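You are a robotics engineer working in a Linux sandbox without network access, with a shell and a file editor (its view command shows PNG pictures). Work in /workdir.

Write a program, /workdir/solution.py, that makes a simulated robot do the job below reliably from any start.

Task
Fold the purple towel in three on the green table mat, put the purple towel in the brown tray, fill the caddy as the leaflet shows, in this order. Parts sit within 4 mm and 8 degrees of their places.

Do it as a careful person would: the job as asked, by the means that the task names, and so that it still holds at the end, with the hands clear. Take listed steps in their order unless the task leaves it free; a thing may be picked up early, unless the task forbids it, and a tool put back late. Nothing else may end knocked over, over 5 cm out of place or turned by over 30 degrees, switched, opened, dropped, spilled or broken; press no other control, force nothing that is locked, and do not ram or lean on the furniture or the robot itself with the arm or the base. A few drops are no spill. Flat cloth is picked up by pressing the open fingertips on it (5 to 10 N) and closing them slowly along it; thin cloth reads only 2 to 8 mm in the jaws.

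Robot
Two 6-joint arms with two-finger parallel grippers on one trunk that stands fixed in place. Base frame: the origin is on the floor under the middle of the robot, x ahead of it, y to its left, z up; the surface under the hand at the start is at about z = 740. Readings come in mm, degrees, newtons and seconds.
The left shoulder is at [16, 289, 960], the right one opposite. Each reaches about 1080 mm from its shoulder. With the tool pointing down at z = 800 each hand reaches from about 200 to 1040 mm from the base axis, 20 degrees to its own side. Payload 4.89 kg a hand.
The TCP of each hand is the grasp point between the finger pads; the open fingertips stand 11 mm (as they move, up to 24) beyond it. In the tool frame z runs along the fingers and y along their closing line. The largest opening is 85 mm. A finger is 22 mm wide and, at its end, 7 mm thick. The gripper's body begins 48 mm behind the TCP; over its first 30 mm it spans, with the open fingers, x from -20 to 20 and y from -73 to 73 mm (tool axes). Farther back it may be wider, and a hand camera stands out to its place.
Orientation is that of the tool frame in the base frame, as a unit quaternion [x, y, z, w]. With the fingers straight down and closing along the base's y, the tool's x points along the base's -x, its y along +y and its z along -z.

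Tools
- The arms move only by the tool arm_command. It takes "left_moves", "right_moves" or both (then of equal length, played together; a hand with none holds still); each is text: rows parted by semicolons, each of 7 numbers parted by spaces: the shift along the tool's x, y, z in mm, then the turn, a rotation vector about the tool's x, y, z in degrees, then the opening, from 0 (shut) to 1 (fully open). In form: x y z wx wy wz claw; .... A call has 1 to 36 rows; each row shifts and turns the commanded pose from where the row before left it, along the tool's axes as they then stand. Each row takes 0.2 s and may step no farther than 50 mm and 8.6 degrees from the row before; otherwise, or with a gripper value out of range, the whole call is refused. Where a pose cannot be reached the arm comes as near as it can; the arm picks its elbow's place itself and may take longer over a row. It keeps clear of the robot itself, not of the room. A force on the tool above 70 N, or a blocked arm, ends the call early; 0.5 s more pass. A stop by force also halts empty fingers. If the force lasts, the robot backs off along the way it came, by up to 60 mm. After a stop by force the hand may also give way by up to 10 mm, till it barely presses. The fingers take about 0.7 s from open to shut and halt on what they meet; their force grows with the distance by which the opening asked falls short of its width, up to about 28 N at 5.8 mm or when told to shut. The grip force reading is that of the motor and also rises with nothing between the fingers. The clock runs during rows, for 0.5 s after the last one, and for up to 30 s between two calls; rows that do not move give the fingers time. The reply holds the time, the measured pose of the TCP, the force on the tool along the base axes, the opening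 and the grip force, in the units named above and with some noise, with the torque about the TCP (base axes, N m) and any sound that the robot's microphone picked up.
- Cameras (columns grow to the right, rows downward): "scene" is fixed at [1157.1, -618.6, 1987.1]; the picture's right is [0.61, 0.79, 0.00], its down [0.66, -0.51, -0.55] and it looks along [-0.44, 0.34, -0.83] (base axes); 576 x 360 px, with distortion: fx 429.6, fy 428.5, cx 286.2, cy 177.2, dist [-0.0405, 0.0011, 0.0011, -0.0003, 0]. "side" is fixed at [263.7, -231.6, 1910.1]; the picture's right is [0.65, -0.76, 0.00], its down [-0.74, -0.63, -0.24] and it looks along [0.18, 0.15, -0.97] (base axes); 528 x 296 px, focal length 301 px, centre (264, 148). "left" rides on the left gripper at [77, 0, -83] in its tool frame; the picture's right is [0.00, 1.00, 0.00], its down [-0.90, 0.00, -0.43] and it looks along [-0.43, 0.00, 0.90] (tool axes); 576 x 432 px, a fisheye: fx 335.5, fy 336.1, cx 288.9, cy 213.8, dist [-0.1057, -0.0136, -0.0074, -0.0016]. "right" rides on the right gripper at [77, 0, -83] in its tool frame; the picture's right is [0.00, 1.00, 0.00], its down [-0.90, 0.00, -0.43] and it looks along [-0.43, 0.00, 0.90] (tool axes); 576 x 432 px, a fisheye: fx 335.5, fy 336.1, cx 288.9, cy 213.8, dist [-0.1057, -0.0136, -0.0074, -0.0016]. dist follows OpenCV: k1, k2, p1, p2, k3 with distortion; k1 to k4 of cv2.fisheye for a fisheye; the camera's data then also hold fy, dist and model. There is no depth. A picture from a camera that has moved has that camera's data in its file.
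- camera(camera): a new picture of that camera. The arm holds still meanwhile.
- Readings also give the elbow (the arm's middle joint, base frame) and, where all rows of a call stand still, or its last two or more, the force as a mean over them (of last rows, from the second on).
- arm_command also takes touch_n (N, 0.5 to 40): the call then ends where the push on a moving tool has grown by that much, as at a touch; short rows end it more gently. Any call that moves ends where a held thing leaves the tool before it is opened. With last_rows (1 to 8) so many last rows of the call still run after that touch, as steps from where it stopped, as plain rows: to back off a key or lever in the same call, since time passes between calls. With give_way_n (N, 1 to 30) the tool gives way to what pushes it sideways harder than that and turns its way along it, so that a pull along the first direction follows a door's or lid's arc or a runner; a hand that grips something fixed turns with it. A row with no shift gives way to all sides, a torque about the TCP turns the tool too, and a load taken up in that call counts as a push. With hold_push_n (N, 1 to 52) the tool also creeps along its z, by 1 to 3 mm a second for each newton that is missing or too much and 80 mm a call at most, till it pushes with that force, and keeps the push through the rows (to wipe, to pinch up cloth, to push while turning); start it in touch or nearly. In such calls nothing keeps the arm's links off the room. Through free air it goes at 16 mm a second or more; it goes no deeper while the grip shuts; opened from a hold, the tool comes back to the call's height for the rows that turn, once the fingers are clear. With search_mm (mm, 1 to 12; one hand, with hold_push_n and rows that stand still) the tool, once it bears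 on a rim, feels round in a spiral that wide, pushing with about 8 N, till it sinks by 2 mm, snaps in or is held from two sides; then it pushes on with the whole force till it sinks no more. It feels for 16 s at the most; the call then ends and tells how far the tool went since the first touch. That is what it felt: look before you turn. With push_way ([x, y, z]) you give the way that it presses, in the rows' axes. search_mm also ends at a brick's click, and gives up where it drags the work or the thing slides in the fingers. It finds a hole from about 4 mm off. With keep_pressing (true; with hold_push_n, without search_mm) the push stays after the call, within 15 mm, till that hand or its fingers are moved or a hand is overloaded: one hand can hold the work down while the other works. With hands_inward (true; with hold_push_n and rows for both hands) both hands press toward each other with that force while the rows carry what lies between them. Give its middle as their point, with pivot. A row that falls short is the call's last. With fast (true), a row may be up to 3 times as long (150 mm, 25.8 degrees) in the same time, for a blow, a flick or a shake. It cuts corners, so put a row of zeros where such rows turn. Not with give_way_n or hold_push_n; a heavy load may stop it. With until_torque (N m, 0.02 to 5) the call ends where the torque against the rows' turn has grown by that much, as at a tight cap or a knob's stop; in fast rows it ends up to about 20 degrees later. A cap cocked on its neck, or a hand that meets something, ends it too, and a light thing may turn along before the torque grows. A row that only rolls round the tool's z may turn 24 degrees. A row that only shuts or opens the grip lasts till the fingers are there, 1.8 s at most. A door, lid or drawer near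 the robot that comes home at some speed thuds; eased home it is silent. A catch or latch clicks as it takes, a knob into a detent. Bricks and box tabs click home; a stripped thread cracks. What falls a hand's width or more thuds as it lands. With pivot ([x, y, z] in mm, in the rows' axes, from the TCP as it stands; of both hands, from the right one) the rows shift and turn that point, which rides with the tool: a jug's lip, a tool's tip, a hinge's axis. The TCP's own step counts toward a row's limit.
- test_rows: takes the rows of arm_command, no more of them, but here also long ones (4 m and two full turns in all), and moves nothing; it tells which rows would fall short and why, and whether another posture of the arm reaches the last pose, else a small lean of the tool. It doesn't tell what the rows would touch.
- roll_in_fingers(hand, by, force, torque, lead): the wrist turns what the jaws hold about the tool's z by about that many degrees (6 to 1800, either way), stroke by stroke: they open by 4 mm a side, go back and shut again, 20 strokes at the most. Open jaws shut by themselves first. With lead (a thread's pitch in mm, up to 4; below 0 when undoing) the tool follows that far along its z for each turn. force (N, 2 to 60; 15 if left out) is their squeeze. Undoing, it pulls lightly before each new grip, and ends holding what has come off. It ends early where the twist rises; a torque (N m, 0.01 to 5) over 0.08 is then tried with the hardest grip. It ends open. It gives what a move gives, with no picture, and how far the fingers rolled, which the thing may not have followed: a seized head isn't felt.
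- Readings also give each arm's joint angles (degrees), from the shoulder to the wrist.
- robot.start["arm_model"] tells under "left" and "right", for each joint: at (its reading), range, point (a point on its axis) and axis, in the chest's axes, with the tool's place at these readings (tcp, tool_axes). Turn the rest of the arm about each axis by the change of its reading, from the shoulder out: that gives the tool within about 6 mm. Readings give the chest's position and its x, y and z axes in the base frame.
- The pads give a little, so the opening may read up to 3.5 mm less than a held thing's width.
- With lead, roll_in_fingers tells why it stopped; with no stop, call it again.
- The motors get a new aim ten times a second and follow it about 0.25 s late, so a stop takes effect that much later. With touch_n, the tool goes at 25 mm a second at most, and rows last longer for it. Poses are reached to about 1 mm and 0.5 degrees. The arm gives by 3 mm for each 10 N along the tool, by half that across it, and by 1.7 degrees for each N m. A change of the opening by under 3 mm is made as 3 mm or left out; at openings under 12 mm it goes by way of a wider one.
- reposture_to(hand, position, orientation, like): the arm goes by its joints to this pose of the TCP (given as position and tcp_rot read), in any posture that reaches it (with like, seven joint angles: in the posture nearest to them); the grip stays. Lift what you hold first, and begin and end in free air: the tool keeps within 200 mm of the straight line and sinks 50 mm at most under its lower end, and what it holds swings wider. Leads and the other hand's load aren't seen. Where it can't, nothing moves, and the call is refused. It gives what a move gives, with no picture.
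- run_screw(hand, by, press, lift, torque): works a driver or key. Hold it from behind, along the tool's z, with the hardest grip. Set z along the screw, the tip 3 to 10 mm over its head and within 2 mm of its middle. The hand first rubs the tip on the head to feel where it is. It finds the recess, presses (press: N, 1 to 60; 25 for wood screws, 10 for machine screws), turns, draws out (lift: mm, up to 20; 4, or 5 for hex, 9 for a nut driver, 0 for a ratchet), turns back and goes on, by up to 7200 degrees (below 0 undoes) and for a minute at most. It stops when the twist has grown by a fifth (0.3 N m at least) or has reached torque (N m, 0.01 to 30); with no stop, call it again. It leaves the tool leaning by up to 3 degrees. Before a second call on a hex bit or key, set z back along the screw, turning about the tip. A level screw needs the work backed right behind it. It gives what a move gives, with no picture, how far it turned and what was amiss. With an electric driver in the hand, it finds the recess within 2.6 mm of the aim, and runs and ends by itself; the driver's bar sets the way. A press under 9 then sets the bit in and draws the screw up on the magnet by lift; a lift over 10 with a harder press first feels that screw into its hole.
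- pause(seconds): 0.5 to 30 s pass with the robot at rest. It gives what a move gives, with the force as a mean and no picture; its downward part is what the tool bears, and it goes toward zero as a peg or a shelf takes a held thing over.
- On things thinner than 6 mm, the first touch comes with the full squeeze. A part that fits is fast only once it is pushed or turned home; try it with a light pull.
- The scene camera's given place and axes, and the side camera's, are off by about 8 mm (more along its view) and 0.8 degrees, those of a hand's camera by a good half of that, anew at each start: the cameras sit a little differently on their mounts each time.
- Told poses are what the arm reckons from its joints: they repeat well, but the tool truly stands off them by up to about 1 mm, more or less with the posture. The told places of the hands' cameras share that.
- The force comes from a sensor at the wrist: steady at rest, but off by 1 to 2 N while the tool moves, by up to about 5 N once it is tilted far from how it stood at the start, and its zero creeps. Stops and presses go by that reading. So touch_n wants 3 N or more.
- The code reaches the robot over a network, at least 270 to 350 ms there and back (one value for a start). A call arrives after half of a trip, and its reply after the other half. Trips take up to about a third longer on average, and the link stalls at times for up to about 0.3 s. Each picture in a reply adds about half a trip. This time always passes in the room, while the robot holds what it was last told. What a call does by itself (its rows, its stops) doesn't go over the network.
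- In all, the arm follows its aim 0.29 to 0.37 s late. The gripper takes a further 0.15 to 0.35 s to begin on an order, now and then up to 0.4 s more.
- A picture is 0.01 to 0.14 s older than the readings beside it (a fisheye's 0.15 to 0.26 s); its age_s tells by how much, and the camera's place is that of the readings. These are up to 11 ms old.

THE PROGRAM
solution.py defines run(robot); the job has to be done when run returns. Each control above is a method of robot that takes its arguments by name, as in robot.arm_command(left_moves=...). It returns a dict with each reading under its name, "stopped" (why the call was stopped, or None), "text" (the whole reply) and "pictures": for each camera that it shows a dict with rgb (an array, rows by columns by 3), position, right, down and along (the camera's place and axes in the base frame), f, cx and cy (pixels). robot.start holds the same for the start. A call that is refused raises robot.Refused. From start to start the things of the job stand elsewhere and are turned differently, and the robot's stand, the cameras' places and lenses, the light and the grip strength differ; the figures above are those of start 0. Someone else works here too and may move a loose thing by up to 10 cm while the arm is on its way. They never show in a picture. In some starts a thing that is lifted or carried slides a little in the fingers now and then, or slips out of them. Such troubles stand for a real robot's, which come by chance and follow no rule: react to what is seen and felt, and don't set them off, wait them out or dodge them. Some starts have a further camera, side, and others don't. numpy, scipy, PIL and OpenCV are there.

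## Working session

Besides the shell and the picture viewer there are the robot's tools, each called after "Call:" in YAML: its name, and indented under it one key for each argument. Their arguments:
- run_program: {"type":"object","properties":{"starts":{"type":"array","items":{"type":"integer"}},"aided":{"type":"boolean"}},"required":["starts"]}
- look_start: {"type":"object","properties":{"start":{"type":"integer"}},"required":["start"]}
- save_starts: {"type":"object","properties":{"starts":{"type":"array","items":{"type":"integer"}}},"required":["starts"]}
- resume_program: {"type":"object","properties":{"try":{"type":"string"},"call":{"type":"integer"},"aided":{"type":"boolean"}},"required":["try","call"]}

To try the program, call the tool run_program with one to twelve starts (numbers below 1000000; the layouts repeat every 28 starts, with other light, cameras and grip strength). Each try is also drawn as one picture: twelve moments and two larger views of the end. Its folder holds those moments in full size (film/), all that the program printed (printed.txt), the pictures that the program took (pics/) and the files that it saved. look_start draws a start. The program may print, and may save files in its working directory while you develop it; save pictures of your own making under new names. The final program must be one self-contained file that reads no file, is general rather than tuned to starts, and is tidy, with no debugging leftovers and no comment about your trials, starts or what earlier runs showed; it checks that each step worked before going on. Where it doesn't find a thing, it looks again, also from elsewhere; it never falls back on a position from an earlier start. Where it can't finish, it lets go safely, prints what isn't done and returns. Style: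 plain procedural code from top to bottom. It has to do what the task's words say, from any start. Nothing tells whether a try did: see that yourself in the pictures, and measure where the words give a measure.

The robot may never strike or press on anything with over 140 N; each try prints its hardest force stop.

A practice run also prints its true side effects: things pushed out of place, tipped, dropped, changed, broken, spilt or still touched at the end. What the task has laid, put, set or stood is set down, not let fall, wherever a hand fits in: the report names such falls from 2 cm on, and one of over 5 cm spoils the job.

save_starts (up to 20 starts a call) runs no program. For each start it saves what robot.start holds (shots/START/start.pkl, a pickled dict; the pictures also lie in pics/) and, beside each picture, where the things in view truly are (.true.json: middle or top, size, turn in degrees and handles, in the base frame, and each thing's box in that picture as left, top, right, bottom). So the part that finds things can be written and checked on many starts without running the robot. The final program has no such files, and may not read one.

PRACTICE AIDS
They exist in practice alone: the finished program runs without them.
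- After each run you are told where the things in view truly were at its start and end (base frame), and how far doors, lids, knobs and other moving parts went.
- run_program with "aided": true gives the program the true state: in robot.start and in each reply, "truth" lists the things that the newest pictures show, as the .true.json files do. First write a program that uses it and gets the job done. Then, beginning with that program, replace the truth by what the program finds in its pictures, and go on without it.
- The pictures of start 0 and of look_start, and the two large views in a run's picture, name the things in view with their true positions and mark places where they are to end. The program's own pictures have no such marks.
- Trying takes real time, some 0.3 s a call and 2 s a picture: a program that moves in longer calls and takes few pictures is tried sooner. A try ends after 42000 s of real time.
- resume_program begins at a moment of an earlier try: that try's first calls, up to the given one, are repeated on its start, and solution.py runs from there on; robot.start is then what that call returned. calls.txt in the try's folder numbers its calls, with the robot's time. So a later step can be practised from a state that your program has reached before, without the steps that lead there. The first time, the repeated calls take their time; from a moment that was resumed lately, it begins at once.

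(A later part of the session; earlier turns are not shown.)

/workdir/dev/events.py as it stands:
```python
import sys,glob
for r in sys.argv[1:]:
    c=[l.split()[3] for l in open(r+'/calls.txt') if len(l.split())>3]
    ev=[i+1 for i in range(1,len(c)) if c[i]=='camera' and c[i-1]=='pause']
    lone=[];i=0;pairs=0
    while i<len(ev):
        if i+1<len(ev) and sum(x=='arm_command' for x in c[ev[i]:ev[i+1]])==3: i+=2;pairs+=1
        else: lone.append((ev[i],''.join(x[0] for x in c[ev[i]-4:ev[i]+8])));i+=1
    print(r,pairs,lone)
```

View /tmp/end091.png

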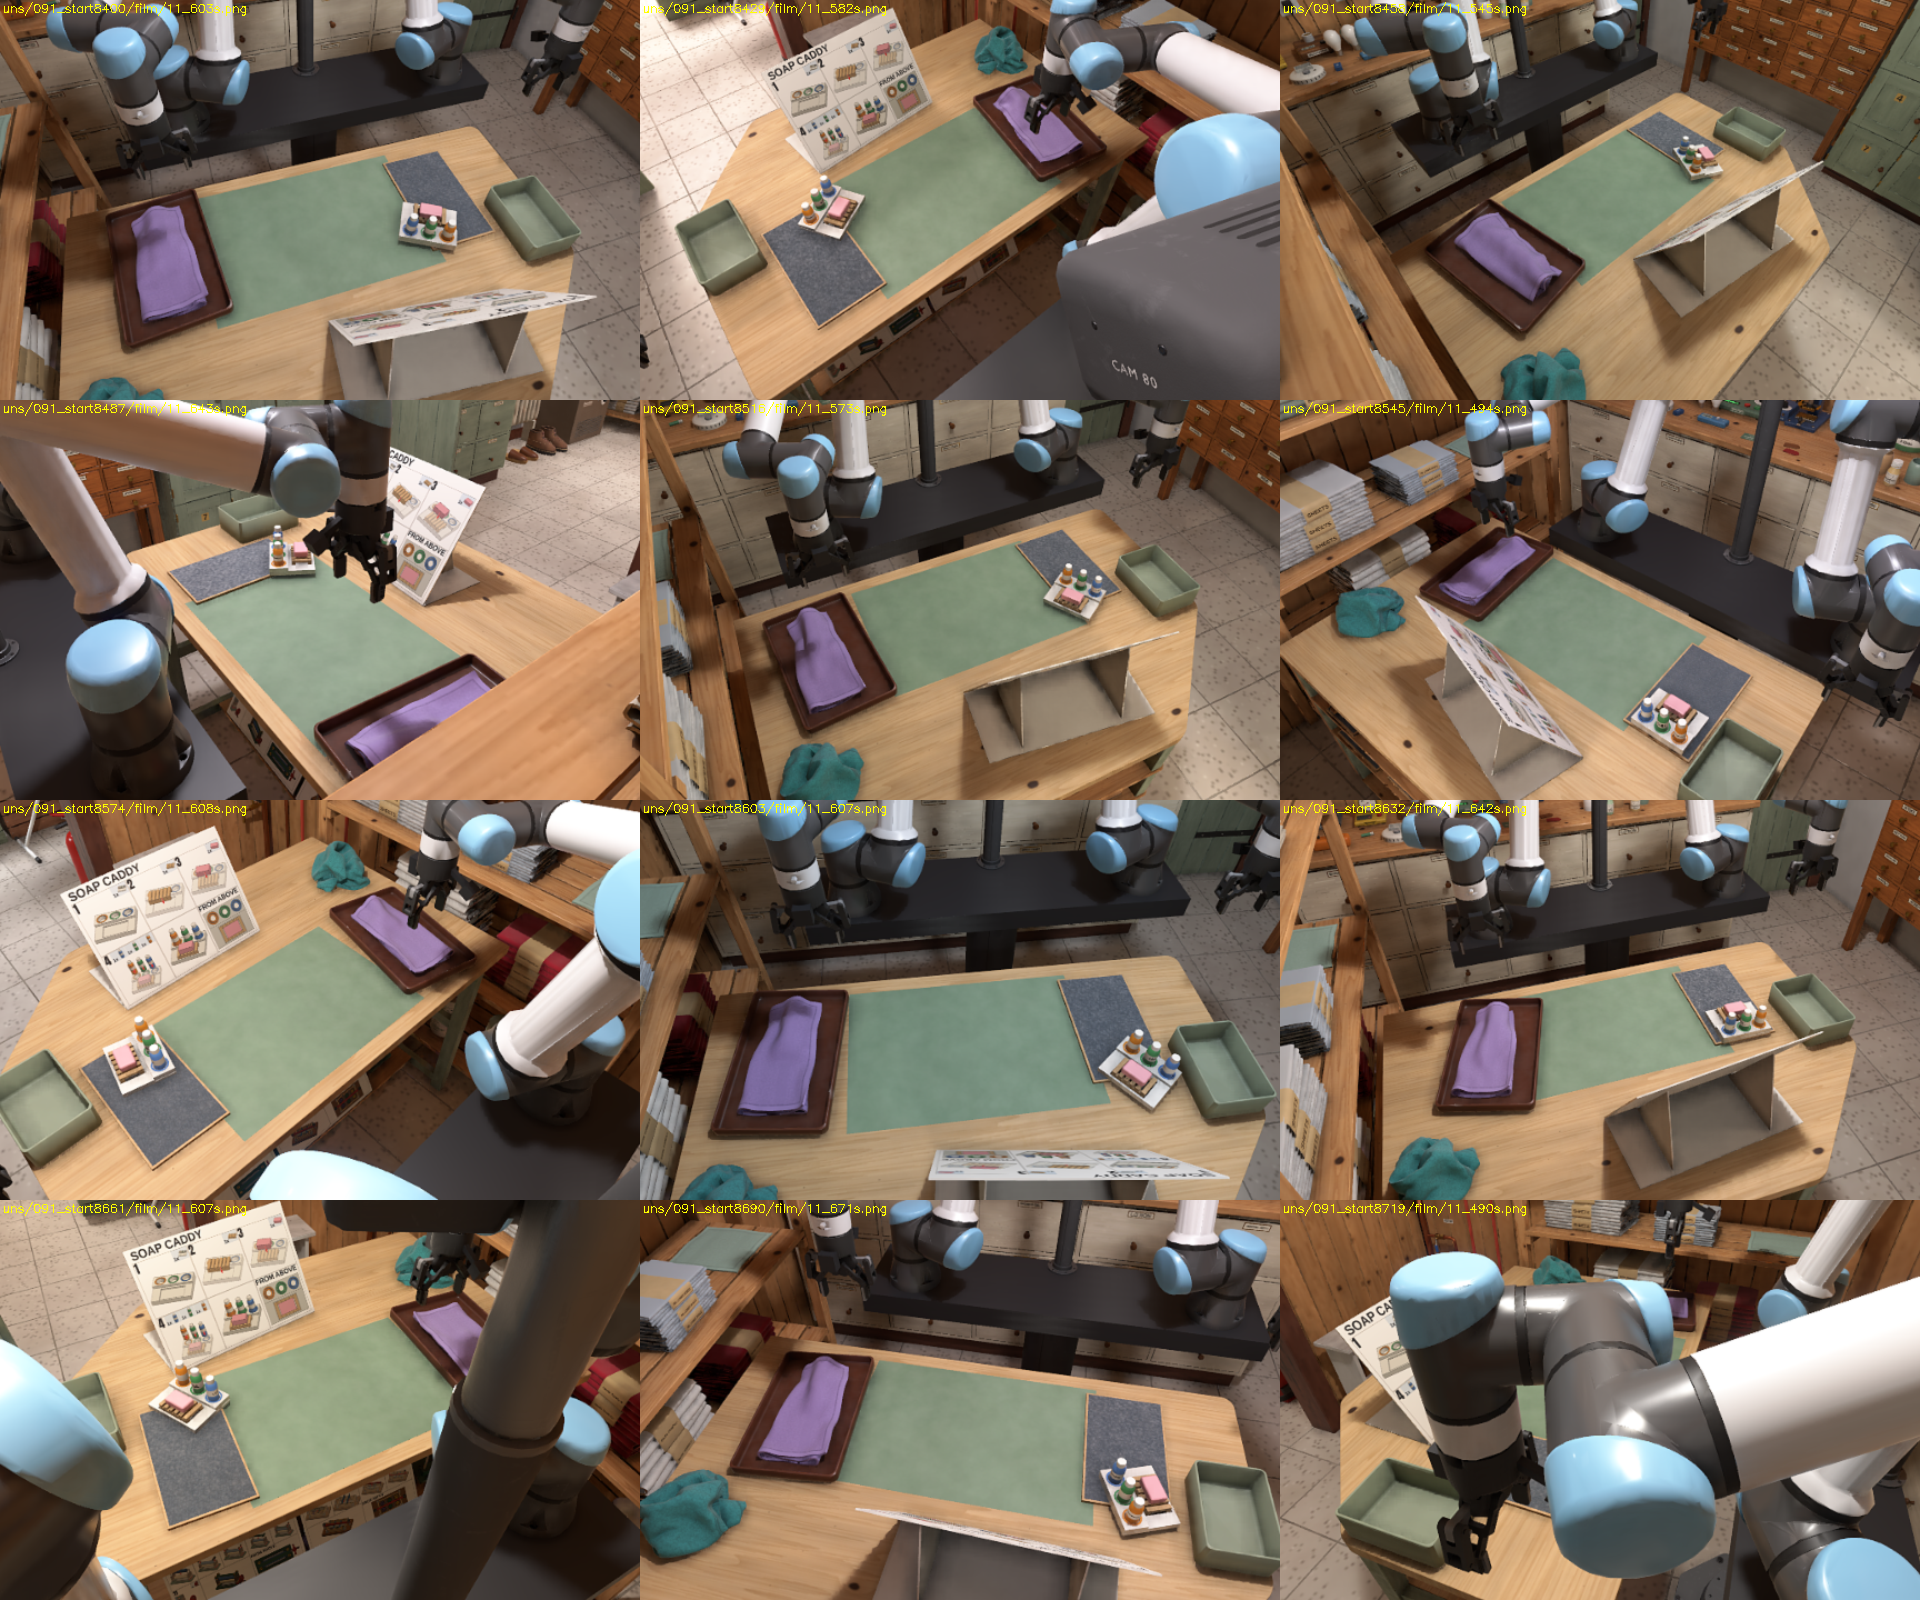

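View /tmp/hand091.png

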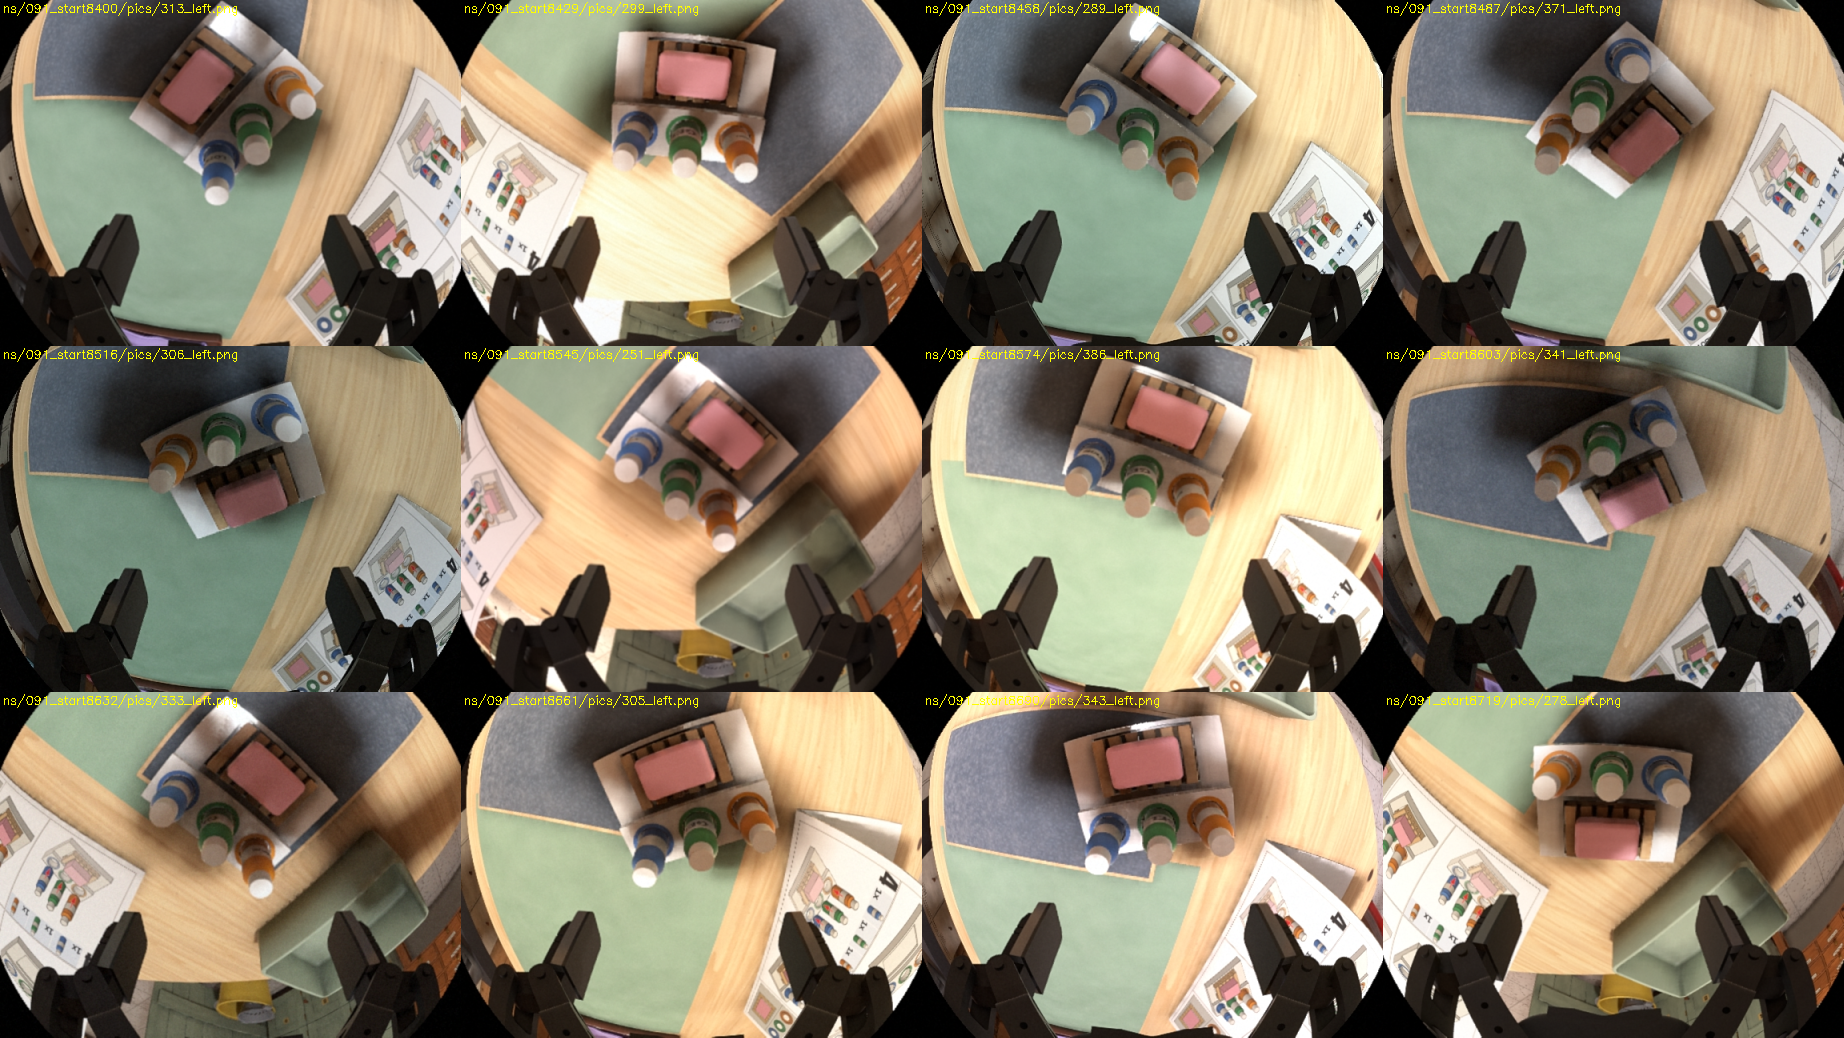

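Call:
run_program:
  starts: [8748,8777,8806,8835,8864,8893,8922,8951,8980,9009,9038,9067]

```text
start 8748: the program ran to its end; ended at 573 s after 258 calls; force stops 0; side effects: none; picture: runs/092_start8748/film.png
truly, at the start (base frame, mm): purple towel middle [555.0, -109.0, 743.0], its own corners [[399.0, -333.0, 744.0], [697.0, -336.0, 743.0], [705.0, 106.0, 745.0], [407.0, 109.0, 743.0]], 100% lying open; green table mat top [555.0, -110.0, 740.0], turned -90.0 degrees; tray top [562.0, -470.0, 745.0], turned -86.0 degrees; white soap caddy middle [695.0, 214.0, 759.0], turned -88.0 degrees; slatted drainer middle [376.0, 289.0, 755.0], turned 36.0 degrees; pink soap middle [559.0, 204.0, 757.0], turned 165.0 degrees; small orange bottle middle [484.0, 82.0, 781.0], turned -62.0 degrees; small green bottle middle [562.0, 88.0, 781.0], turned -98.0 degrees; small blue bottle middle [568.0, 313.0, 784.0], turned -35.0 degrees; green linen box middle [710.0, 420.0, 775.0], turned -90.0 degrees; caddy board middle [540.0, 235.0, 744.0], turned -90.0 degrees; brown tray middle [562.0, -470.0, 754.0], turned -86.0 degrees; leaflet middle [922.0, 57.0, 873.0], turned -75.0 degrees
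truly, at the end (base frame, mm): purple towel middle [562.0, -476.0, 757.0], its own corners [[402.0, -429.0, 748.0], [696.0, -389.0, 776.0], [706.0, -528.0, 757.0], [430.0, -537.0, 755.0]], 33% lying open; green table mat top [555.0, -110.0, 740.0], turned -90.0 degrees; tray top [562.0, -470.0, 745.0], turned -86.0 degrees; white soap caddy middle [695.0, 214.0, 759.0], turned -88.0 degrees; slatted drainer middle [671.0, 213.0, 768.0], turned 92.0 degrees; pink soap middle [674.0, 213.0, 786.0], turned 92.0 degrees; small orange bottle middle [731.0, 260.0, 788.0], turned -105.0 degrees; small green bottle middle [734.0, 215.0, 788.0], turned -96.0 degrees; small blue bottle middle [735.0, 170.0, 788.0], turned -108.0 degrees; brown tray middle [562.0, -470.0, 754.0], turned -86.0 degrees; caddy board middle [540.0, 235.0, 744.0], turned -90.0 degrees; green linen box middle [710.0, 420.0, 775.0], turned -90.0 degrees; banded pack of pillowcases middle [478.0, -886.0, 967.0], turned 179.0 degrees; banded pack of pillowcases middle [478.0, -886.0, 932.0], turned -178.0 degrees; banded pack of pillowcases middle [477.0, -886.0, 897.0], turned -178.0 degrees
Done: the towel lies folded in the tray and the caddy is filled.

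start 8777: the program ran to its end; ended at 571 s after 258 calls; force stops 0; side effects: none; picture: runs/092_start8777/film.png
truly, at the start (base frame, mm): purple towel middle [505.0, -209.0, 743.0], its own corners [[349.0, -433.0, 744.0], [647.0, -436.0, 743.0], [655.0, 6.0, 744.0], [357.0, 9.0, 743.0]], 100% lying open; green table mat top [505.0, -210.0, 740.0], turned -90.0 degrees; tray top [509.0, -591.0, 745.0], turned -78.0 degrees; white soap caddy middle [635.0, 137.0, 759.0], turned -2.0 degrees; slatted drainer middle [352.0, 223.0, 756.0], turned 73.0 degrees; pink soap middle [476.0, 61.0, 757.0], turned -98.0 degrees; small orange bottle middle [420.0, -21.0, 781.0], turned 119.0 degrees; small green bottle middle [546.0, -14.0, 757.0], turned 180.0 degrees; small blue bottle middle [328.0, 47.0, 784.0], turned 87.0 degrees; green linen box middle [660.0, 320.0, 775.0], turned -90.0 degrees; caddy board middle [475.0, 139.0, 744.0], turned -88.0 degrees; brown tray middle [509.0, -591.0, 754.0], turned -78.0 degrees; leaflet middle [876.0, -125.0, 873.0], turned -94.0 degrees
truly, at the end (base frame, mm): purple towel middle [508.0, -592.0, 758.0], its own corners [[344.0, -566.0, 748.0], [628.0, -492.0, 781.0], [658.0, -621.0, 756.0], [391.0, -668.0, 754.0]], 33% lying open; green table mat top [505.0, -210.0, 740.0], turned -90.0 degrees; tray top [509.0, -591.0, 745.0], turned -78.0 degrees; white soap caddy middle [635.0, 137.0, 758.0], turned -2.0 degrees; slatted drainer middle [635.0, 113.0, 765.0], turned 178.0 degrees; pink soap middle [637.0, 113.0, 782.0], turned 178.0 degrees; small orange bottle middle [595.0, 173.0, 797.0], turned 102.0 degrees; small green bottle middle [641.0, 171.0, 792.0], turned 168.0 degrees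; small blue bottle middle [685.0, 170.0, 787.0], turned 85.0 degrees; brown tray middle [509.0, -591.0, 754.0], turned -78.0 degrees; green linen box middle [660.0, 320.0, 775.0], turned -90.0 degrees; caddy board middle [475.0, 139.0, 744.0], turned -88.0 degrees
Done: the towel lies folded in the tray and the caddy is filled.

start 8806: the program ran to its end; ended at 560 s after 249 calls; force stops 0; side effects: none; picture: runs/092_start8806/film.png
truly, at the start (base frame, mm): purple towel middle [405.0, -159.0, 743.0], its own corners [[249.0, -383.0, 744.0], [547.0, -386.0, 743.0], [555.0, 56.0, 745.0], [257.0, 59.0, 743.0]], 100% lying open; green table mat top [405.0, -160.0, 740.0], turned -90.0 degrees; tray top [423.0, -555.0, 745.0], turned -83.0 degrees; white soap caddy middle [500.0, 182.0, 759.0], turned -92.0 degrees; slatted drainer middle [303.0, 260.0, 756.0], turned 24.0 degrees; pink soap middle [329.0, 117.0, 757.0], turned -121.0 degrees; small orange bottle middle [431.0, 28.0, 781.0], turned -104.0 degrees; small green bottle middle [340.0, 49.0, 781.0], turned -60.0 degrees; small blue bottle middle [397.0, 247.0, 784.0], turned 175.0 degrees; leaflet middle [754.0, -2.0, 873.0], turned -71.0 degrees; caddy board middle [408.0, 185.0, 744.0], turned -92.0 degrees; brown tray middle [423.0, -555.0, 754.0], turned -83.0 degrees; green linen box middle [560.0, 370.0, 775.0], turned -90.0 degrees; teal t-shirt middle [740.0, -663.0, 770.0], its own corners (two of the hem, then the upper outer ends) [[686.0, -679.0, 741.0], [699.0, -616.0, 741.0], [722.0, -567.0, 741.0], [785.0, -680.0, 741.0]], the middle of its top edge [728.0, -612.0, 773.0], 21% lying open
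truly, at the end (base frame, mm): purple towel middle [421.0, -549.0, 758.0], its own corners [[254.0, -518.0, 748.0], [540.0, -447.0, 772.0], [569.0, -586.0, 756.0], [283.0, -616.0, 755.0]], 34% lying open; green table mat top [405.0, -160.0, 740.0], turned -90.0 degrees; tray top [423.0, -555.0, 745.0], turned -83.0 degrees; white soap caddy middle [501.0, 182.0, 759.0], turned -92.0 degrees; slatted drainer middle [477.0, 182.0, 765.0], turned 89.0 degrees; pink soap middle [477.0, 182.0, 782.0], turned -92.0 degrees; small orange bottle middle [537.0, 225.0, 793.0], turned -163.0 degrees; small green bottle middle [535.0, 181.0, 793.0], turned -4.0 degrees; small blue bottle middle [534.0, 137.0, 793.0], turned 114.0 degrees; brown tray middle [423.0, -555.0, 754.0], turned -83.0 degrees; green linen box middle [560.0, 370.0, 775.0], turned -90.0 degrees; caddy board middle [408.0, 185.0, 744.0], turned -92.0 degrees; teal t-shirt middle [740.0, -663.0, 770.0], its own corners (two of the hem, then the upper outer ends) [[686.0, -679.0, 741.0], [699.0, -616.0, 741.0], [722.0, -567.0, 741.0], [785.0, -680.0, 741.0]], the middle of its top edge [728.0, -612.0, 773.0], 21% lying open
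Done: the towel lies folded in the tray and the caddy is filled.

start 8835: the program ran to its end; ended at 525 s after 240 calls; force stops 0; side effects: none; picture: runs/092_start8835/film.png
truly, at the start (base frame, mm): purple towel middle [405.0, -160.0, 743.0], its own corners [[249.0, -383.0, 744.0], [547.0, -386.0, 743.0], [552.0, 56.0, 744.0], [258.0, 59.0, 743.0]], 100% lying open; green table mat top [405.0, -160.0, 740.0], turned -90.0 degrees; tray top [404.0, -529.0, 745.0], turned -82.0 degrees; white soap caddy middle [482.0, 185.0, 759.0], turned -90.0 degrees; slatted drainer middle [249.0, 244.0, 756.0], turned -72.0 degrees; pink soap middle [318.0, 133.0, 757.0], turned 83.0 degrees; small orange bottle middle [462.0, 83.0, 762.0], turned -78.0 degrees; small green bottle middle [358.0, 195.0, 784.0], turned 97.0 degrees; small blue bottle middle [350.0, 247.0, 784.0], turned -90.0 degrees; green linen box middle [559.0, 371.0, 775.0], turned -92.0 degrees; leaflet middle [752.0, -45.0, 873.0], turned -76.0 degrees; brown tray middle [404.0, -529.0, 754.0], turned -82.0 degrees; caddy board middle [390.0, 185.0, 744.0], turned -90.0 degrees
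truly, at the end (base frame, mm): purple towel middle [399.0, -526.0, 758.0], its own corners [[235.0, -487.0, 748.0], [523.0, -429.0, 778.0], [547.0, -564.0, 757.0], [274.0, -586.0, 752.0]], 32% lying open; green table mat top [405.0, -160.0, 740.0], turned -90.0 degrees; tray top [404.0, -529.0, 745.0], turned -82.0 degrees; white soap caddy middle [483.0, 185.0, 759.0], turned -90.0 degrees; slatted drainer middle [458.0, 184.0, 765.0], turned -90.0 degrees; pink soap middle [459.0, 186.0, 782.0], turned 91.0 degrees; small orange bottle middle [517.0, 230.0, 793.0], turned -144.0 degrees; small green bottle middle [516.0, 184.0, 793.0], turned 112.0 degrees; small blue bottle middle [517.0, 140.0, 793.0], turned -151.0 degrees; brown tray middle [404.0, -529.0, 754.0], turned -82.0 degrees; green linen box middle [559.0, 371.0, 775.0], turned -92.0 degrees; caddy board middle [390.0, 185.0, 744.0], turned -90.0 degrees; teal t-shirt middle [740.0, -663.0, 770.0], its own corners (two of the hem, then the upper outer ends) [[686.0, -679.0, 741.0], [698.0, -617.0, 741.0], [722.0, -567.0, 741.0], [785.0, -681.0, 741.0]], the middle of its top edge [728.0, -612.0, 773.0], 21% lying open
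Done: the towel lies folded in the tray and the caddy is filled.

start 8864: the program ran to its end; ended at 642 s after 300 calls; force stops 0; side effects: none; picture: runs/092_start8864/film.png
truly, at the start (base frame, mm): purple towel middle [555.0, -109.0, 743.0], its own corners [[399.0, -333.0, 744.0], [697.0, -336.0, 743.0], [705.0, 106.0, 745.0], [407.0, 109.0, 742.0]], 100% lying open; green table mat top [555.0, -110.0, 740.0], turned -90.0 degrees; tray top [540.0, -508.0, 745.0], turned -94.0 degrees; white soap caddy middle [647.0, 152.0, 759.0], turned -85.0 degrees; slatted drainer middle [405.0, 286.0, 756.0], turned 102.0 degrees; pink soap middle [422.0, 180.0, 757.0], turned 0.0 degrees; small orange bottle middle [540.0, 152.0, 784.0], turned -107.0 degrees; small green bottle middle [413.0, 98.0, 781.0], turned 20.0 degrees; small blue bottle middle [604.0, 263.0, 784.0], turned -64.0 degrees; caddy board middle [540.0, 235.0, 744.0], turned -90.0 degrees; brown tray middle [540.0, -508.0, 754.0], turned -94.0 degrees; green linen box middle [634.0, 423.0, 775.0], turned -87.0 degrees; leaflet middle [912.0, 57.0, 873.0], turned -90.0 degrees
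truly, at the end (base frame, mm): purple towel middle [536.0, -511.0, 758.0], its own corners [[390.0, -434.0, 748.0], [684.0, -461.0, 778.0], [662.0, -587.0, 756.0], [389.0, -540.0, 753.0]], 33% lying open; green table mat top [555.0, -110.0, 740.0], turned -90.0 degrees; tray top [540.0, -508.0, 745.0], turned -94.0 degrees; white soap caddy middle [648.0, 152.0, 759.0], turned -85.0 degrees; slatted drainer middle [624.0, 149.0, 765.0], turned 95.0 degrees; pink soap middle [623.0, 151.0, 782.0], turned -85.0 degrees; small orange bottle middle [678.0, 200.0, 793.0], turned -148.0 degrees; small green bottle middle [682.0, 155.0, 793.0], turned 25.0 degrees; small blue bottle middle [687.0, 110.0, 793.0], turned -119.0 degrees; brown tray middle [540.0, -508.0, 754.0], turned -94.0 degrees; green linen box middle [634.0, 423.0, 775.0], turned -87.0 degrees; caddy board middle [540.0, 235.0, 744.0], turned -90.0 degrees; banded pack of pillowcases middle [478.0, -886.0, 967.0], turned 179.0 degrees; banded pack of pillowcases middle [478.0, -886.0, 932.0], turned -178.0 degrees; banded pack of pillowcases middle [477.0, -886.0, 897.0], turned -178.0 degrees
Done: the towel lies folded in the tray and the caddy is filled.

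start 8893: the program ran to its end; ended at 594 s after 294 calls; force stops 0; side effects: none; picture: runs/092_start8893/film.png
truly, at the start (base frame, mm): purple towel middle [555.0, -59.0, 743.0], its own corners [[399.0, -283.0, 744.0], [697.0, -284.0, 746.0], [705.0, 156.0, 745.0], [406.0, 159.0, 743.0]], 100% lying open; green table mat top [555.0, -60.0, 740.0], turned -90.0 degrees; tray top [552.0, -415.0, 745.0], turned -86.0 degrees; white soap caddy middle [667.0, 256.0, 759.0], turned -71.0 degrees; slatted drainer middle [388.0, 290.0, 756.0], turned -68.0 degrees; pink soap middle [455.0, 130.0, 755.0], turned -31.0 degrees; small orange bottle middle [495.0, 301.0, 784.0], turned -54.0 degrees; small green bottle middle [550.0, 154.0, 781.0], turned -134.0 degrees; small blue bottle middle [529.0, 417.0, 753.0], turned -179.0 degrees; caddy board middle [540.0, 285.0, 744.0], turned -90.0 degrees; brown tray middle [552.0, -415.0, 754.0], turned -86.0 degrees; green linen box middle [711.0, 466.0, 775.0], turned -91.0 degrees; leaflet middle [927.0, -27.0, 873.0], turned -81.0 degrees
truly, at the end (base frame, mm): purple towel middle [550.0, -414.0, 758.0], its own corners [[390.0, -362.0, 748.0], [682.0, -334.0, 780.0], [695.0, -466.0, 757.0], [425.0, -468.0, 754.0]], 33% lying open; green table mat top [555.0, -60.0, 740.0], turned -90.0 degrees; tray top [552.0, -415.0, 745.0], turned -86.0 degrees; white soap caddy middle [667.0, 256.0, 759.0], turned -71.0 degrees; slatted drainer middle [643.0, 248.0, 765.0], turned -71.0 degrees; pink soap middle [645.0, 248.0, 782.0], turned -70.0 degrees; small orange bottle middle [495.0, 301.0, 784.0], turned -54.0 degrees; small green bottle middle [699.0, 267.0, 793.0], turned -127.0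 degrees; small blue bottle middle [581.0, 436.0, 753.0], turned -161.0 degrees; brown tray middle [552.0, -415.0, 754.0], turned -86.0 degrees; caddy board middle [540.0, 285.0, 744.0], turned -90.0 degrees; green linen box middle [711.0, 466.0, 775.0], turned -91.0 degrees; banded pack of pillowcases middle [478.0, -836.0, 967.0], turned 179.0 degrees; banded pack of pillowcases middle [478.0, -836.0, 932.0], turned -178.0 degrees; banded pack of pillowcases middle [478.0, -836.0, 897.0], turned -178.0 degrees
Stopped because no hand gets round the blue bottle. Not done: fill the caddy.

start 8922: the program ran to its end; ended at 574 s after 263 calls; force stops 0; side effects: none; picture: runs/092_start8922/film.png
truly, at the start (base frame, mm): purple towel middle [455.0, -109.0, 743.0], its own corners [[299.0, -333.0, 744.0], [597.0, -336.0, 743.0], [605.0, 106.0, 744.0], [307.0, 109.0, 743.0]], 100% lying open; green table mat top [455.0, -110.0, 740.0], turned -90.0 degrees; tray top [457.0, -491.0, 745.0], turned -77.0 degrees; white soap caddy middle [520.0, 195.0, 759.0], turned -121.0 degrees; slatted drainer middle [325.0, 278.0, 756.0], turned -89.0 degrees; pink soap middle [321.0, 87.0, 755.0], turned -82.0 degrees; small orange bottle middle [392.0, 248.0, 784.0], turned 36.0 degrees; small green bottle middle [357.0, 197.0, 784.0], turned -171.0 degrees; small blue bottle middle [388.0, 376.0, 753.0], turned -179.0 degrees; caddy board middle [444.0, 241.0, 744.0], turned -89.0 degrees; leaflet middle [805.0, 52.0, 873.0], turned -87.0 degrees; brown tray middle [457.0, -491.0, 754.0], turned -77.0 degrees; green linen box middle [610.0, 420.0, 775.0], turned -90.0 degrees
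truly, at the end (base frame, mm): purple towel middle [451.0, -490.0, 757.0], its own corners [[290.0, -484.0, 748.0], [567.0, -396.0, 775.0], [602.0, -513.0, 755.0], [337.0, -567.0, 759.0]], 32% lying open; green table mat top [455.0, -110.0, 740.0], turned -90.0 degrees; tray top [457.0, -491.0, 745.0], turned -77.0 degrees; white soap caddy middle [521.0, 194.0, 759.0], turned -122.0 degrees; slatted drainer middle [500.0, 208.0, 765.0], turned -122.0 degrees; pink soap middle [499.0, 206.0, 782.0], turned -121.0 degrees; small orange bottle middle [574.0, 214.0, 793.0], turned 90.0 degrees; small green bottle middle [550.0, 177.0, 793.0], turned -174.0 degrees; small blue bottle middle [526.0, 138.0, 793.0], turned -59.0 degrees; brown tray middle [457.0, -491.0, 754.0], turned -77.0 degrees; green linen box middle [610.0, 420.0, 775.0], turned -90.0 degrees; caddy board middle [444.0, 241.0, 744.0], turned -89.0 degrees; banded pack of pillowcases middle [378.0, -886.0, 967.0], turned 179.0 degrees; banded pack of pillowcases middle [378.0, -886.0, 932.0], turned -178.0 degrees; banded pack of pillowcases middle [377.0, -886.0, 897.0], turned -178.0 degrees; teal t-shirt middle [790.0, -613.0, 770.0], its own corners (two of the hem, then the upper outer ends) [[736.0, -629.0, 741.0], [748.0, -567.0, 741.0], [772.0, -517.0, 741.0], [835.0, -631.0, 741.0]], the middle of its top edge [778.0, -562.0, 773.0], 21% lying open
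Done: the towel lies folded in the tray and the caddy is filled.

start 8951: the program ran to its end; ended at 609 s after 289 calls; force stops 0; side effects: none; picture: runs/092_start8951/film.png
truly, at the start (base frame, mm): purple towel middle [605.0, -209.0, 743.0], its own corners [[449.0, -433.0, 744.0], [747.0, -436.0, 743.0], [755.0, 6.0, 744.0], [457.0, 9.0, 743.0]], 100% lying open; green table mat top [605.0, -210.0, 740.0], turned -90.0 degrees; tray top [618.0, -591.0, 745.0], turned -95.0 degrees; white soap caddy middle [749.0, 98.0, 759.0], turned -109.0 degrees; slatted drainer middle [476.0, 220.0, 756.0], turned 71.0 degrees; pink soap middle [546.0, 130.0, 757.0], turned -27.0 degrees; small orange bottle middle [621.0, 1.0, 781.0], turned 153.0 degrees; small green bottle middle [469.0, 74.0, 784.0], turned 39.0 degrees; small blue bottle middle [399.0, 138.0, 753.0], turned -90.0 degrees; brown tray middle [618.0, -591.0, 754.0], turned -95.0 degrees; caddy board middle [590.0, 135.0, 744.0], turned -90.0 degrees; green linen box middle [737.0, 313.0, 775.0], turned -90.0 degrees
truly, at the end (base frame, mm): purple towel middle [619.0, -590.0, 759.0], its own corners [[481.0, -499.0, 774.0], [766.0, -553.0, 748.0], [749.0, -639.0, 754.0], [468.0, -625.0, 757.0]], 29% lying open; green table mat top [605.0, -210.0, 740.0], turned -90.0 degrees; tray top [618.0, -591.0, 745.0], turned -95.0 degrees; white soap caddy middle [750.0, 98.0, 759.0], turned -109.0 degrees; slatted drainer middle [728.0, 107.0, 767.0], turned 71.0 degrees; pink soap middle [729.0, 106.0, 784.0], turned -109.0 degrees; small orange bottle middle [800.0, 130.0, 788.0], turned -122.0 degrees; small green bottle middle [786.0, 87.0, 789.0], turned 35.0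 degrees; small blue bottle middle [770.0, 45.0, 791.0], turned 56.0 degrees; brown tray middle [618.0, -591.0, 754.0], turned -95.0 degrees; green linen box middle [737.0, 313.0, 775.0], turned -90.0 degrees; caddy board middle [590.0, 135.0, 744.0], turned -90.0 degrees
Done: the towel lies folded in the tray and the caddy is filled.

start 8980: the program ran to its end; ended at 605 s after 283 calls; force stops 0; side effects: none; picture: runs/092_start8980/film.png
truly, at the start (base frame, mm): purple towel middle [505.0, -209.0, 743.0], its own corners [[349.0, -433.0, 744.0], [647.0, -436.0, 743.0], [655.0, 6.0, 743.0], [357.0, 9.0, 743.0]], 100% lying open; green table mat top [505.0, -210.0, 740.0], turned -90.0 degrees; tray top [525.0, -615.0, 745.0], turned -96.0 degrees; white soap caddy middle [597.0, 37.0, 759.0], turned 174.0 degrees; slatted drainer middle [357.0, 200.0, 756.0], turned 4.0 degrees; pink soap middle [372.0, 80.0, 757.0], turned 0.0 degrees; small orange bottle middle [379.0, -16.0, 781.0], turned 141.0 degrees; small green bottle middle [486.0, 78.0, 784.0], turned -18.0 degrees; small blue bottle middle [585.0, 190.0, 784.0], turned 51.0 degrees; green linen box middle [669.0, 314.0, 775.0], turned -92.0 degrees; caddy board middle [490.0, 135.0, 744.0], turned -90.0 degrees; brown tray middle [525.0, -615.0, 754.0], turned -96.0 degrees; leaflet middle [873.0, -125.0, 873.0], turned -77.0 degrees
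truly, at the end (base frame, mm): purple towel middle [522.0, -613.0, 758.0], its own corners [[378.0, -532.0, 748.0], [674.0, -557.0, 779.0], [655.0, -690.0, 756.0], [374.0, -639.0, 751.0]], 33% lying open; green table mat top [505.0, -210.0, 740.0], turned -90.0 degrees; tray top [525.0, -615.0, 745.0], turned -96.0 degrees; white soap caddy middle [597.0, 36.0, 758.0], turned 175.0 degrees; slatted drainer middle [600.0, 60.0, 767.0], turned -5.0 degrees; pink soap middle [599.0, 59.0, 784.0], turned -6.0 degrees; small orange bottle middle [639.0, -6.0, 788.0], turned 115.0 degrees; small green bottle middle [593.0, -2.0, 788.0], turned -9.0 degrees; small blue bottle middle [548.0, 2.0, 789.0], turned 74.0 degrees; brown tray middle [525.0, -615.0, 754.0], turned -96.0 degrees; green linen box middle [669.0, 314.0, 775.0], turned -92.0 degrees; caddy board middle [490.0, 135.0, 744.0], turned -90.0 degrees
Done: the towel lies folded in the tray and the caddy is filled.

start 9009: the program ran to its end; ended at 563 s after 284 calls; force stops 0; side effects: none; picture: runs/092_start9009/film.png
truly, at the start (base frame, mm): purple towel middle [555.0, -159.0, 743.0], its own corners [[399.0, -383.0, 744.0], [697.0, -386.0, 743.0], [705.0, 56.0, 745.0], [407.0, 59.0, 743.0]], 100% lying open; green table mat top [555.0, -160.0, 740.0], turned -90.0 degrees; tray top [568.0, -557.0, 745.0], turned -76.0 degrees; white soap caddy middle [695.0, 164.0, 759.0], turned 159.0 degrees; slatted drainer middle [422.0, 225.0, 756.0], turned -90.0 degrees; pink soap middle [570.0, 28.0, 755.0], turned -143.0 degrees; small orange bottle middle [430.0, 27.0, 781.0], turned -56.0 degrees; small green bottle middle [466.0, 148.0, 784.0], turned 159.0 degrees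; small blue bottle middle [493.0, 213.0, 784.0], turned 127.0 degrees; brown tray middle [568.0, -557.0, 754.0], turned -76.0 degrees; caddy board middle [540.0, 185.0, 744.0], turned -90.0 degrees; green linen box middle [710.0, 370.0, 775.0], turned -90.0 degrees; leaflet middle [905.0, 1.0, 873.0], turned -91.0 degrees; teal t-shirt middle [890.0, -663.0, 770.0], its own corners (two of the hem, then the upper outer ends) [[836.0, -679.0, 741.0], [848.0, -617.0, 741.0], [872.0, -567.0, 741.0], [935.0, -681.0, 741.0]], the middle of its top edge [878.0, -612.0, 773.0], 21% lying open
truly, at the end (base frame, mm): purple towel middle [567.0, -564.0, 758.0], its own corners [[407.0, -555.0, 748.0], [687.0, -460.0, 779.0], [717.0, -592.0, 757.0], [437.0, -638.0, 756.0]], 31% lying open; green table mat top [555.0, -160.0, 740.0], turned -90.0 degrees; tray top [568.0, -557.0, 745.0], turned -76.0 degrees; white soap caddy middle [694.0, 163.0, 759.0], turned 159.0 degrees; slatted drainer middle [703.0, 185.0, 765.0], turned -21.0 degrees; pink soap middle [705.0, 185.0, 782.0], turned 159.0 degrees; small orange bottle middle [724.0, 114.0, 793.0], turned -62.0 degrees; small green bottle middle [682.0, 132.0, 793.0], turned 168.0 degrees; small blue bottle middle [639.0, 147.0, 793.0], turned 117.0 degrees; brown tray middle [568.0, -557.0, 754.0], turned -76.0 degrees; green linen box middle [710.0, 370.0, 775.0], turned -90.0 degrees; caddy board middle [540.0, 185.0, 744.0], turned -90.0 degrees
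Done: the towel lies folded in the tray and the caddy is filled.

start 9038: the program ran to its end; ended at 597 s after 269 calls; force stops 0; side effects: none; picture: runs/092_start9038/film.png
truly, at the start (base frame, mm): purple towel middle [555.0, -109.0, 743.0], its own corners [[399.0, -333.0, 744.0], [697.0, -336.0, 743.0], [705.0, 106.0, 745.0], [407.0, 109.0, 743.0]], 100% lying open; green table mat top [555.0, -110.0, 740.0], turned -90.0 degrees; tray top [546.0, -528.0, 745.0], turned -95.0 degrees; white soap caddy middle [632.0, 235.0, 759.0], turned -90.0 degrees; slatted drainer middle [421.0, 326.0, 756.0], turned 124.0 degrees; pink soap middle [437.0, 120.0, 756.0], turned 109.0 degrees; small orange bottle middle [524.0, 77.0, 781.0], turned -38.0 degrees; small green bottle middle [521.0, 171.0, 784.0], turned 78.0 degrees; small blue bottle middle [532.0, 263.0, 784.0], turned -118.0 degrees; caddy board middle [540.0, 235.0, 744.0], turned -90.0 degrees; green linen box middle [706.0, 420.0, 775.0], turned -95.0 degrees; brown tray middle [546.0, -528.0, 754.0], turned -95.0 degrees
truly, at the end (base frame, mm): purple towel middle [539.0, -538.0, 758.0], its own corners [[391.0, -464.0, 748.0], [685.0, -477.0, 776.0], [673.0, -615.0, 756.0], [396.0, -573.0, 754.0]], 32% lying open; green table mat top [555.0, -110.0, 740.0], turned -90.0 degrees; tray top [546.0, -528.0, 745.0], turned -95.0 degrees; white soap caddy middle [632.0, 235.0, 759.0], turned -90.0 degrees; slatted drainer middle [607.0, 236.0, 765.0], turned 90.0 degrees; pink soap middle [608.0, 235.0, 782.0], turned 90.0 degrees; small orange bottle middle [667.0, 280.0, 793.0], turned -98.0 degrees; small green bottle middle [666.0, 235.0, 793.0], turned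 78.0 degrees; small blue bottle middle [666.0, 191.0, 793.0], turned 168.0 degrees; brown tray middle [546.0, -528.0, 754.0], turned -95.0 degrees; caddy board middle [540.0, 235.0, 744.0], turned -90.0 degrees; green linen box middle [706.0, 420.0, 775.0], turned -95.0 degrees; banded pack of pillowcases middle [478.0, -886.0, 967.0], turned 179.0 degrees; banded pack of pillowcases middle [478.0, -886.0, 932.0], turned -178.0 degrees; banded pack of pillowcases middle [477.0, -886.0, 897.0], turned -178.0 degrees
Done: the towel lies folded in the tray and the caddy is filled.

start 9067: the program ran to its end; ended at 699 s after 337 calls; force stops 0; side effects: none; picture: runs/092_start9067/film.png
truly, at the start (base frame, mm): purple towel middle [554.0, -209.0, 747.0], its own corners [[408.0, -426.0, 764.0], [698.0, -427.0, 766.0], [703.0, 5.0, 744.0], [410.0, 2.0, 761.0]], 98% lying open; green table mat top [555.0, -210.0, 740.0], turned -90.0 degrees; tray top [561.0, -514.0, 745.0], turned -105.0 degrees; white soap caddy middle [675.0, 98.0, 759.0], turned 34.0 degrees; slatted drainer middle [378.0, 166.0, 753.0], turned 120.0 degrees; pink soap middle [456.0, -19.0, 749.0], turned -171.0 degrees; small orange bottle middle [471.0, 121.0, 784.0], turned 65.0 degrees; small green bottle middle [549.0, 4.0, 757.0], turned 1.0 degrees; small blue bottle middle [522.0, 193.0, 784.0], turned -108.0 degrees; brown tray middle [561.0, -514.0, 754.0], turned -105.0 degrees; caddy board middle [546.0, 135.0, 744.0], turned -89.0 degrees; green linen box middle [710.0, 320.0, 775.0], turned -90.0 degrees; teal t-shirt middle [890.0, -713.0, 770.0], its own corners (two of the hem, then the upper outer ends) [[836.0, -729.0, 741.0], [849.0,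 -666.0, 741.0], [872.0, -617.0, 741.0], [935.0, -730.0, 741.0]], the middle of its top edge [878.0, -662.0, 773.0], 21% lying open; leaflet middle [928.0, -74.0, 873.0], turned -82.0 degrees
truly, at the end (base frame, mm): purple towel middle [557.0, -520.0, 758.0], its own corners [[425.0, -420.0, 748.0], [711.0, -489.0, 781.0], [677.0, -616.0, 756.0], [412.0, -534.0, 757.0]], 33% lying open; green table mat top [555.0, -210.0, 740.0], turned -90.0 degrees; tray top [561.0, -514.0, 745.0], turned -105.0 degrees; white soap caddy middle [675.0, 99.0, 759.0], turned 34.0 degrees; slatted drainer middle [689.0, 79.0, 765.0], turned 34.0 degrees; pink soap middle [689.0, 79.0, 782.0], turned -146.0 degrees; small orange bottle middle [619.0, 103.0, 793.0], turned 100.0 degrees; small green bottle middle [656.0, 128.0, 793.0], turned -51.0 degrees; small blue bottle middle [693.0, 152.0, 793.0], turned -76.0 degrees; brown tray middle [561.0, -514.0, 754.0], turned -105.0 degrees; green linen box middle [710.0, 320.0, 775.0], turned -90.0 degrees; caddy board middle [546.0, 135.0, 744.0], turned -89.0 degrees
Done: the towel lies folded in the tray and the caddy is filled.
```

```bash
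cd /workdir; d=runs/092_start8893; tail -60 $d/calls.txt | cut -c1-200; ls $d/pics | grep png | tail -30; python3 dev/events.py runs/092_*; wc -l src/*
```

```text
235 478.1 s camera
236 482.5 s arm_command
237 482.8 s camera
238 487.7 s arm_command
239 488.0 s camera
240 490.4 s arm_command
241 490.7 s camera
242 493.1 s arm_command
243 495.0 s arm_command
244 496.3 s pause
245 496.6 s camera
246 499.6 s arm_command
247 502.8 s arm_command
248 505.0 s arm_command
249 506.3 s pause
250 506.6 s camera
251 508.8 s arm_command
252 510.8 s arm_command
253 512.1 s pause
254 513.2 s arm_command
255 516.3 s arm_command
256 518.1 s arm_command
257 518.4 s camera
258 522.8 s arm_command
259 523.1 s camera
260 526.9 s arm_command
261 527.2 s camera
262 529.6 s arm_command
263 529.9 s camera
264 532.3 s arm_command
265 533.4 s arm_command
266 534.7 s pause
267 535.2 s camera
268 539.3 s arm_command
269 543.2 s arm_command
270 545.9 s arm_command
271 547.2 s pause
272 547.5 s camera
273 549.7 s arm_command
274 553.0 s arm_command
275 554.3 s pause
276 555.4 s arm_command
277 558.5 s arm_command
278 561.0 s arm_command
279 561.4 s camera
280 565.8 s arm_command
281 566.1 s camera
282 572.3 s arm_command
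283 572.6 s camera
284 575.0 s arm_command
285 575.3 s camera
286 578.6 s arm_command
287 578.9 s camera
288 583.3 s arm_command
289 583.7 s camera
290 587.6 s arm_command
291 587.9 s camera
292 590.3 s arm_command
293 590.6 s camera
294 594.2 s arm_command
251_left.png
254_left.png
256_left.png
258_left.png
260_left.png
264_left.png
268_left.png
270_left.png
272_left.png
274_left.png
276_left.png
278_left.png
281_left.png
283_left.png
287_left.png
292_left.png
300_left.png
302_left.png
304_left.png
306_left.png
310_left.png
316_left.png
323_left.png
325_left.png
327_left.png
330_left.png
332_left.png
334_left.png
336_left.png
338_left.png
runs/092_start8748 7 [(86, 'aapcapaaacac')]
runs/092_start8777 7 [(86, 'aapcapaaacac'), (117, 'aapcapaaaapa')]
runs/092_start8806 7 []
runs/092_start8835 6 [(64, 'aapcapaaacac'), (95, 'aapcapaaaapa')]
runs/092_start8864 7 [(116, 'aapcapaaaapa'), (199, 'aapcaacacaca')]
runs/092_start8893 5 [(87, 'aapcapaaacac'), (118, 'aapcapaaaapa'), (179, 'aapcaaapaaca'), (203, 'aapcaaapaaca'), (224, 'aapcaacacaca')]
runs/092_start8922 7 [(64, 'aapcapaaacac'), (95, 'aapcapaaaapa')]
runs/092_start8951 8 [(64, 'aapcapaaacac'), (95, 'aapcapaaaapa')]
runs/092_start8980 6 [(105, 'aapcapaaaccc'), (143, 'aapcapaaaapa')]
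runs/092_start9009 7 [(122, 'aapcapaaaapa')]
runs/092_start9038 8 [(106, 'aapcapaaaapa')]
runs/092_start9067 7 [(117, 'aapcapaaacac'), (148, 'aapcapaaaapa'), (187, 'aapcaaapaaca'), (231, 'aapcaaapaaca')]
   54 src/dev.py
   90 src/p0_head.py
  233 src/p1_motion.py
   95 src/p2_camera.py
   71 src/p3_fit.py
  182 src/p4_models.py
  124 src/p5_look.py
  399 src/p6_parts.py
  438 src/p7_towel.py
   33 src/p8_run.py
 1719 total
```

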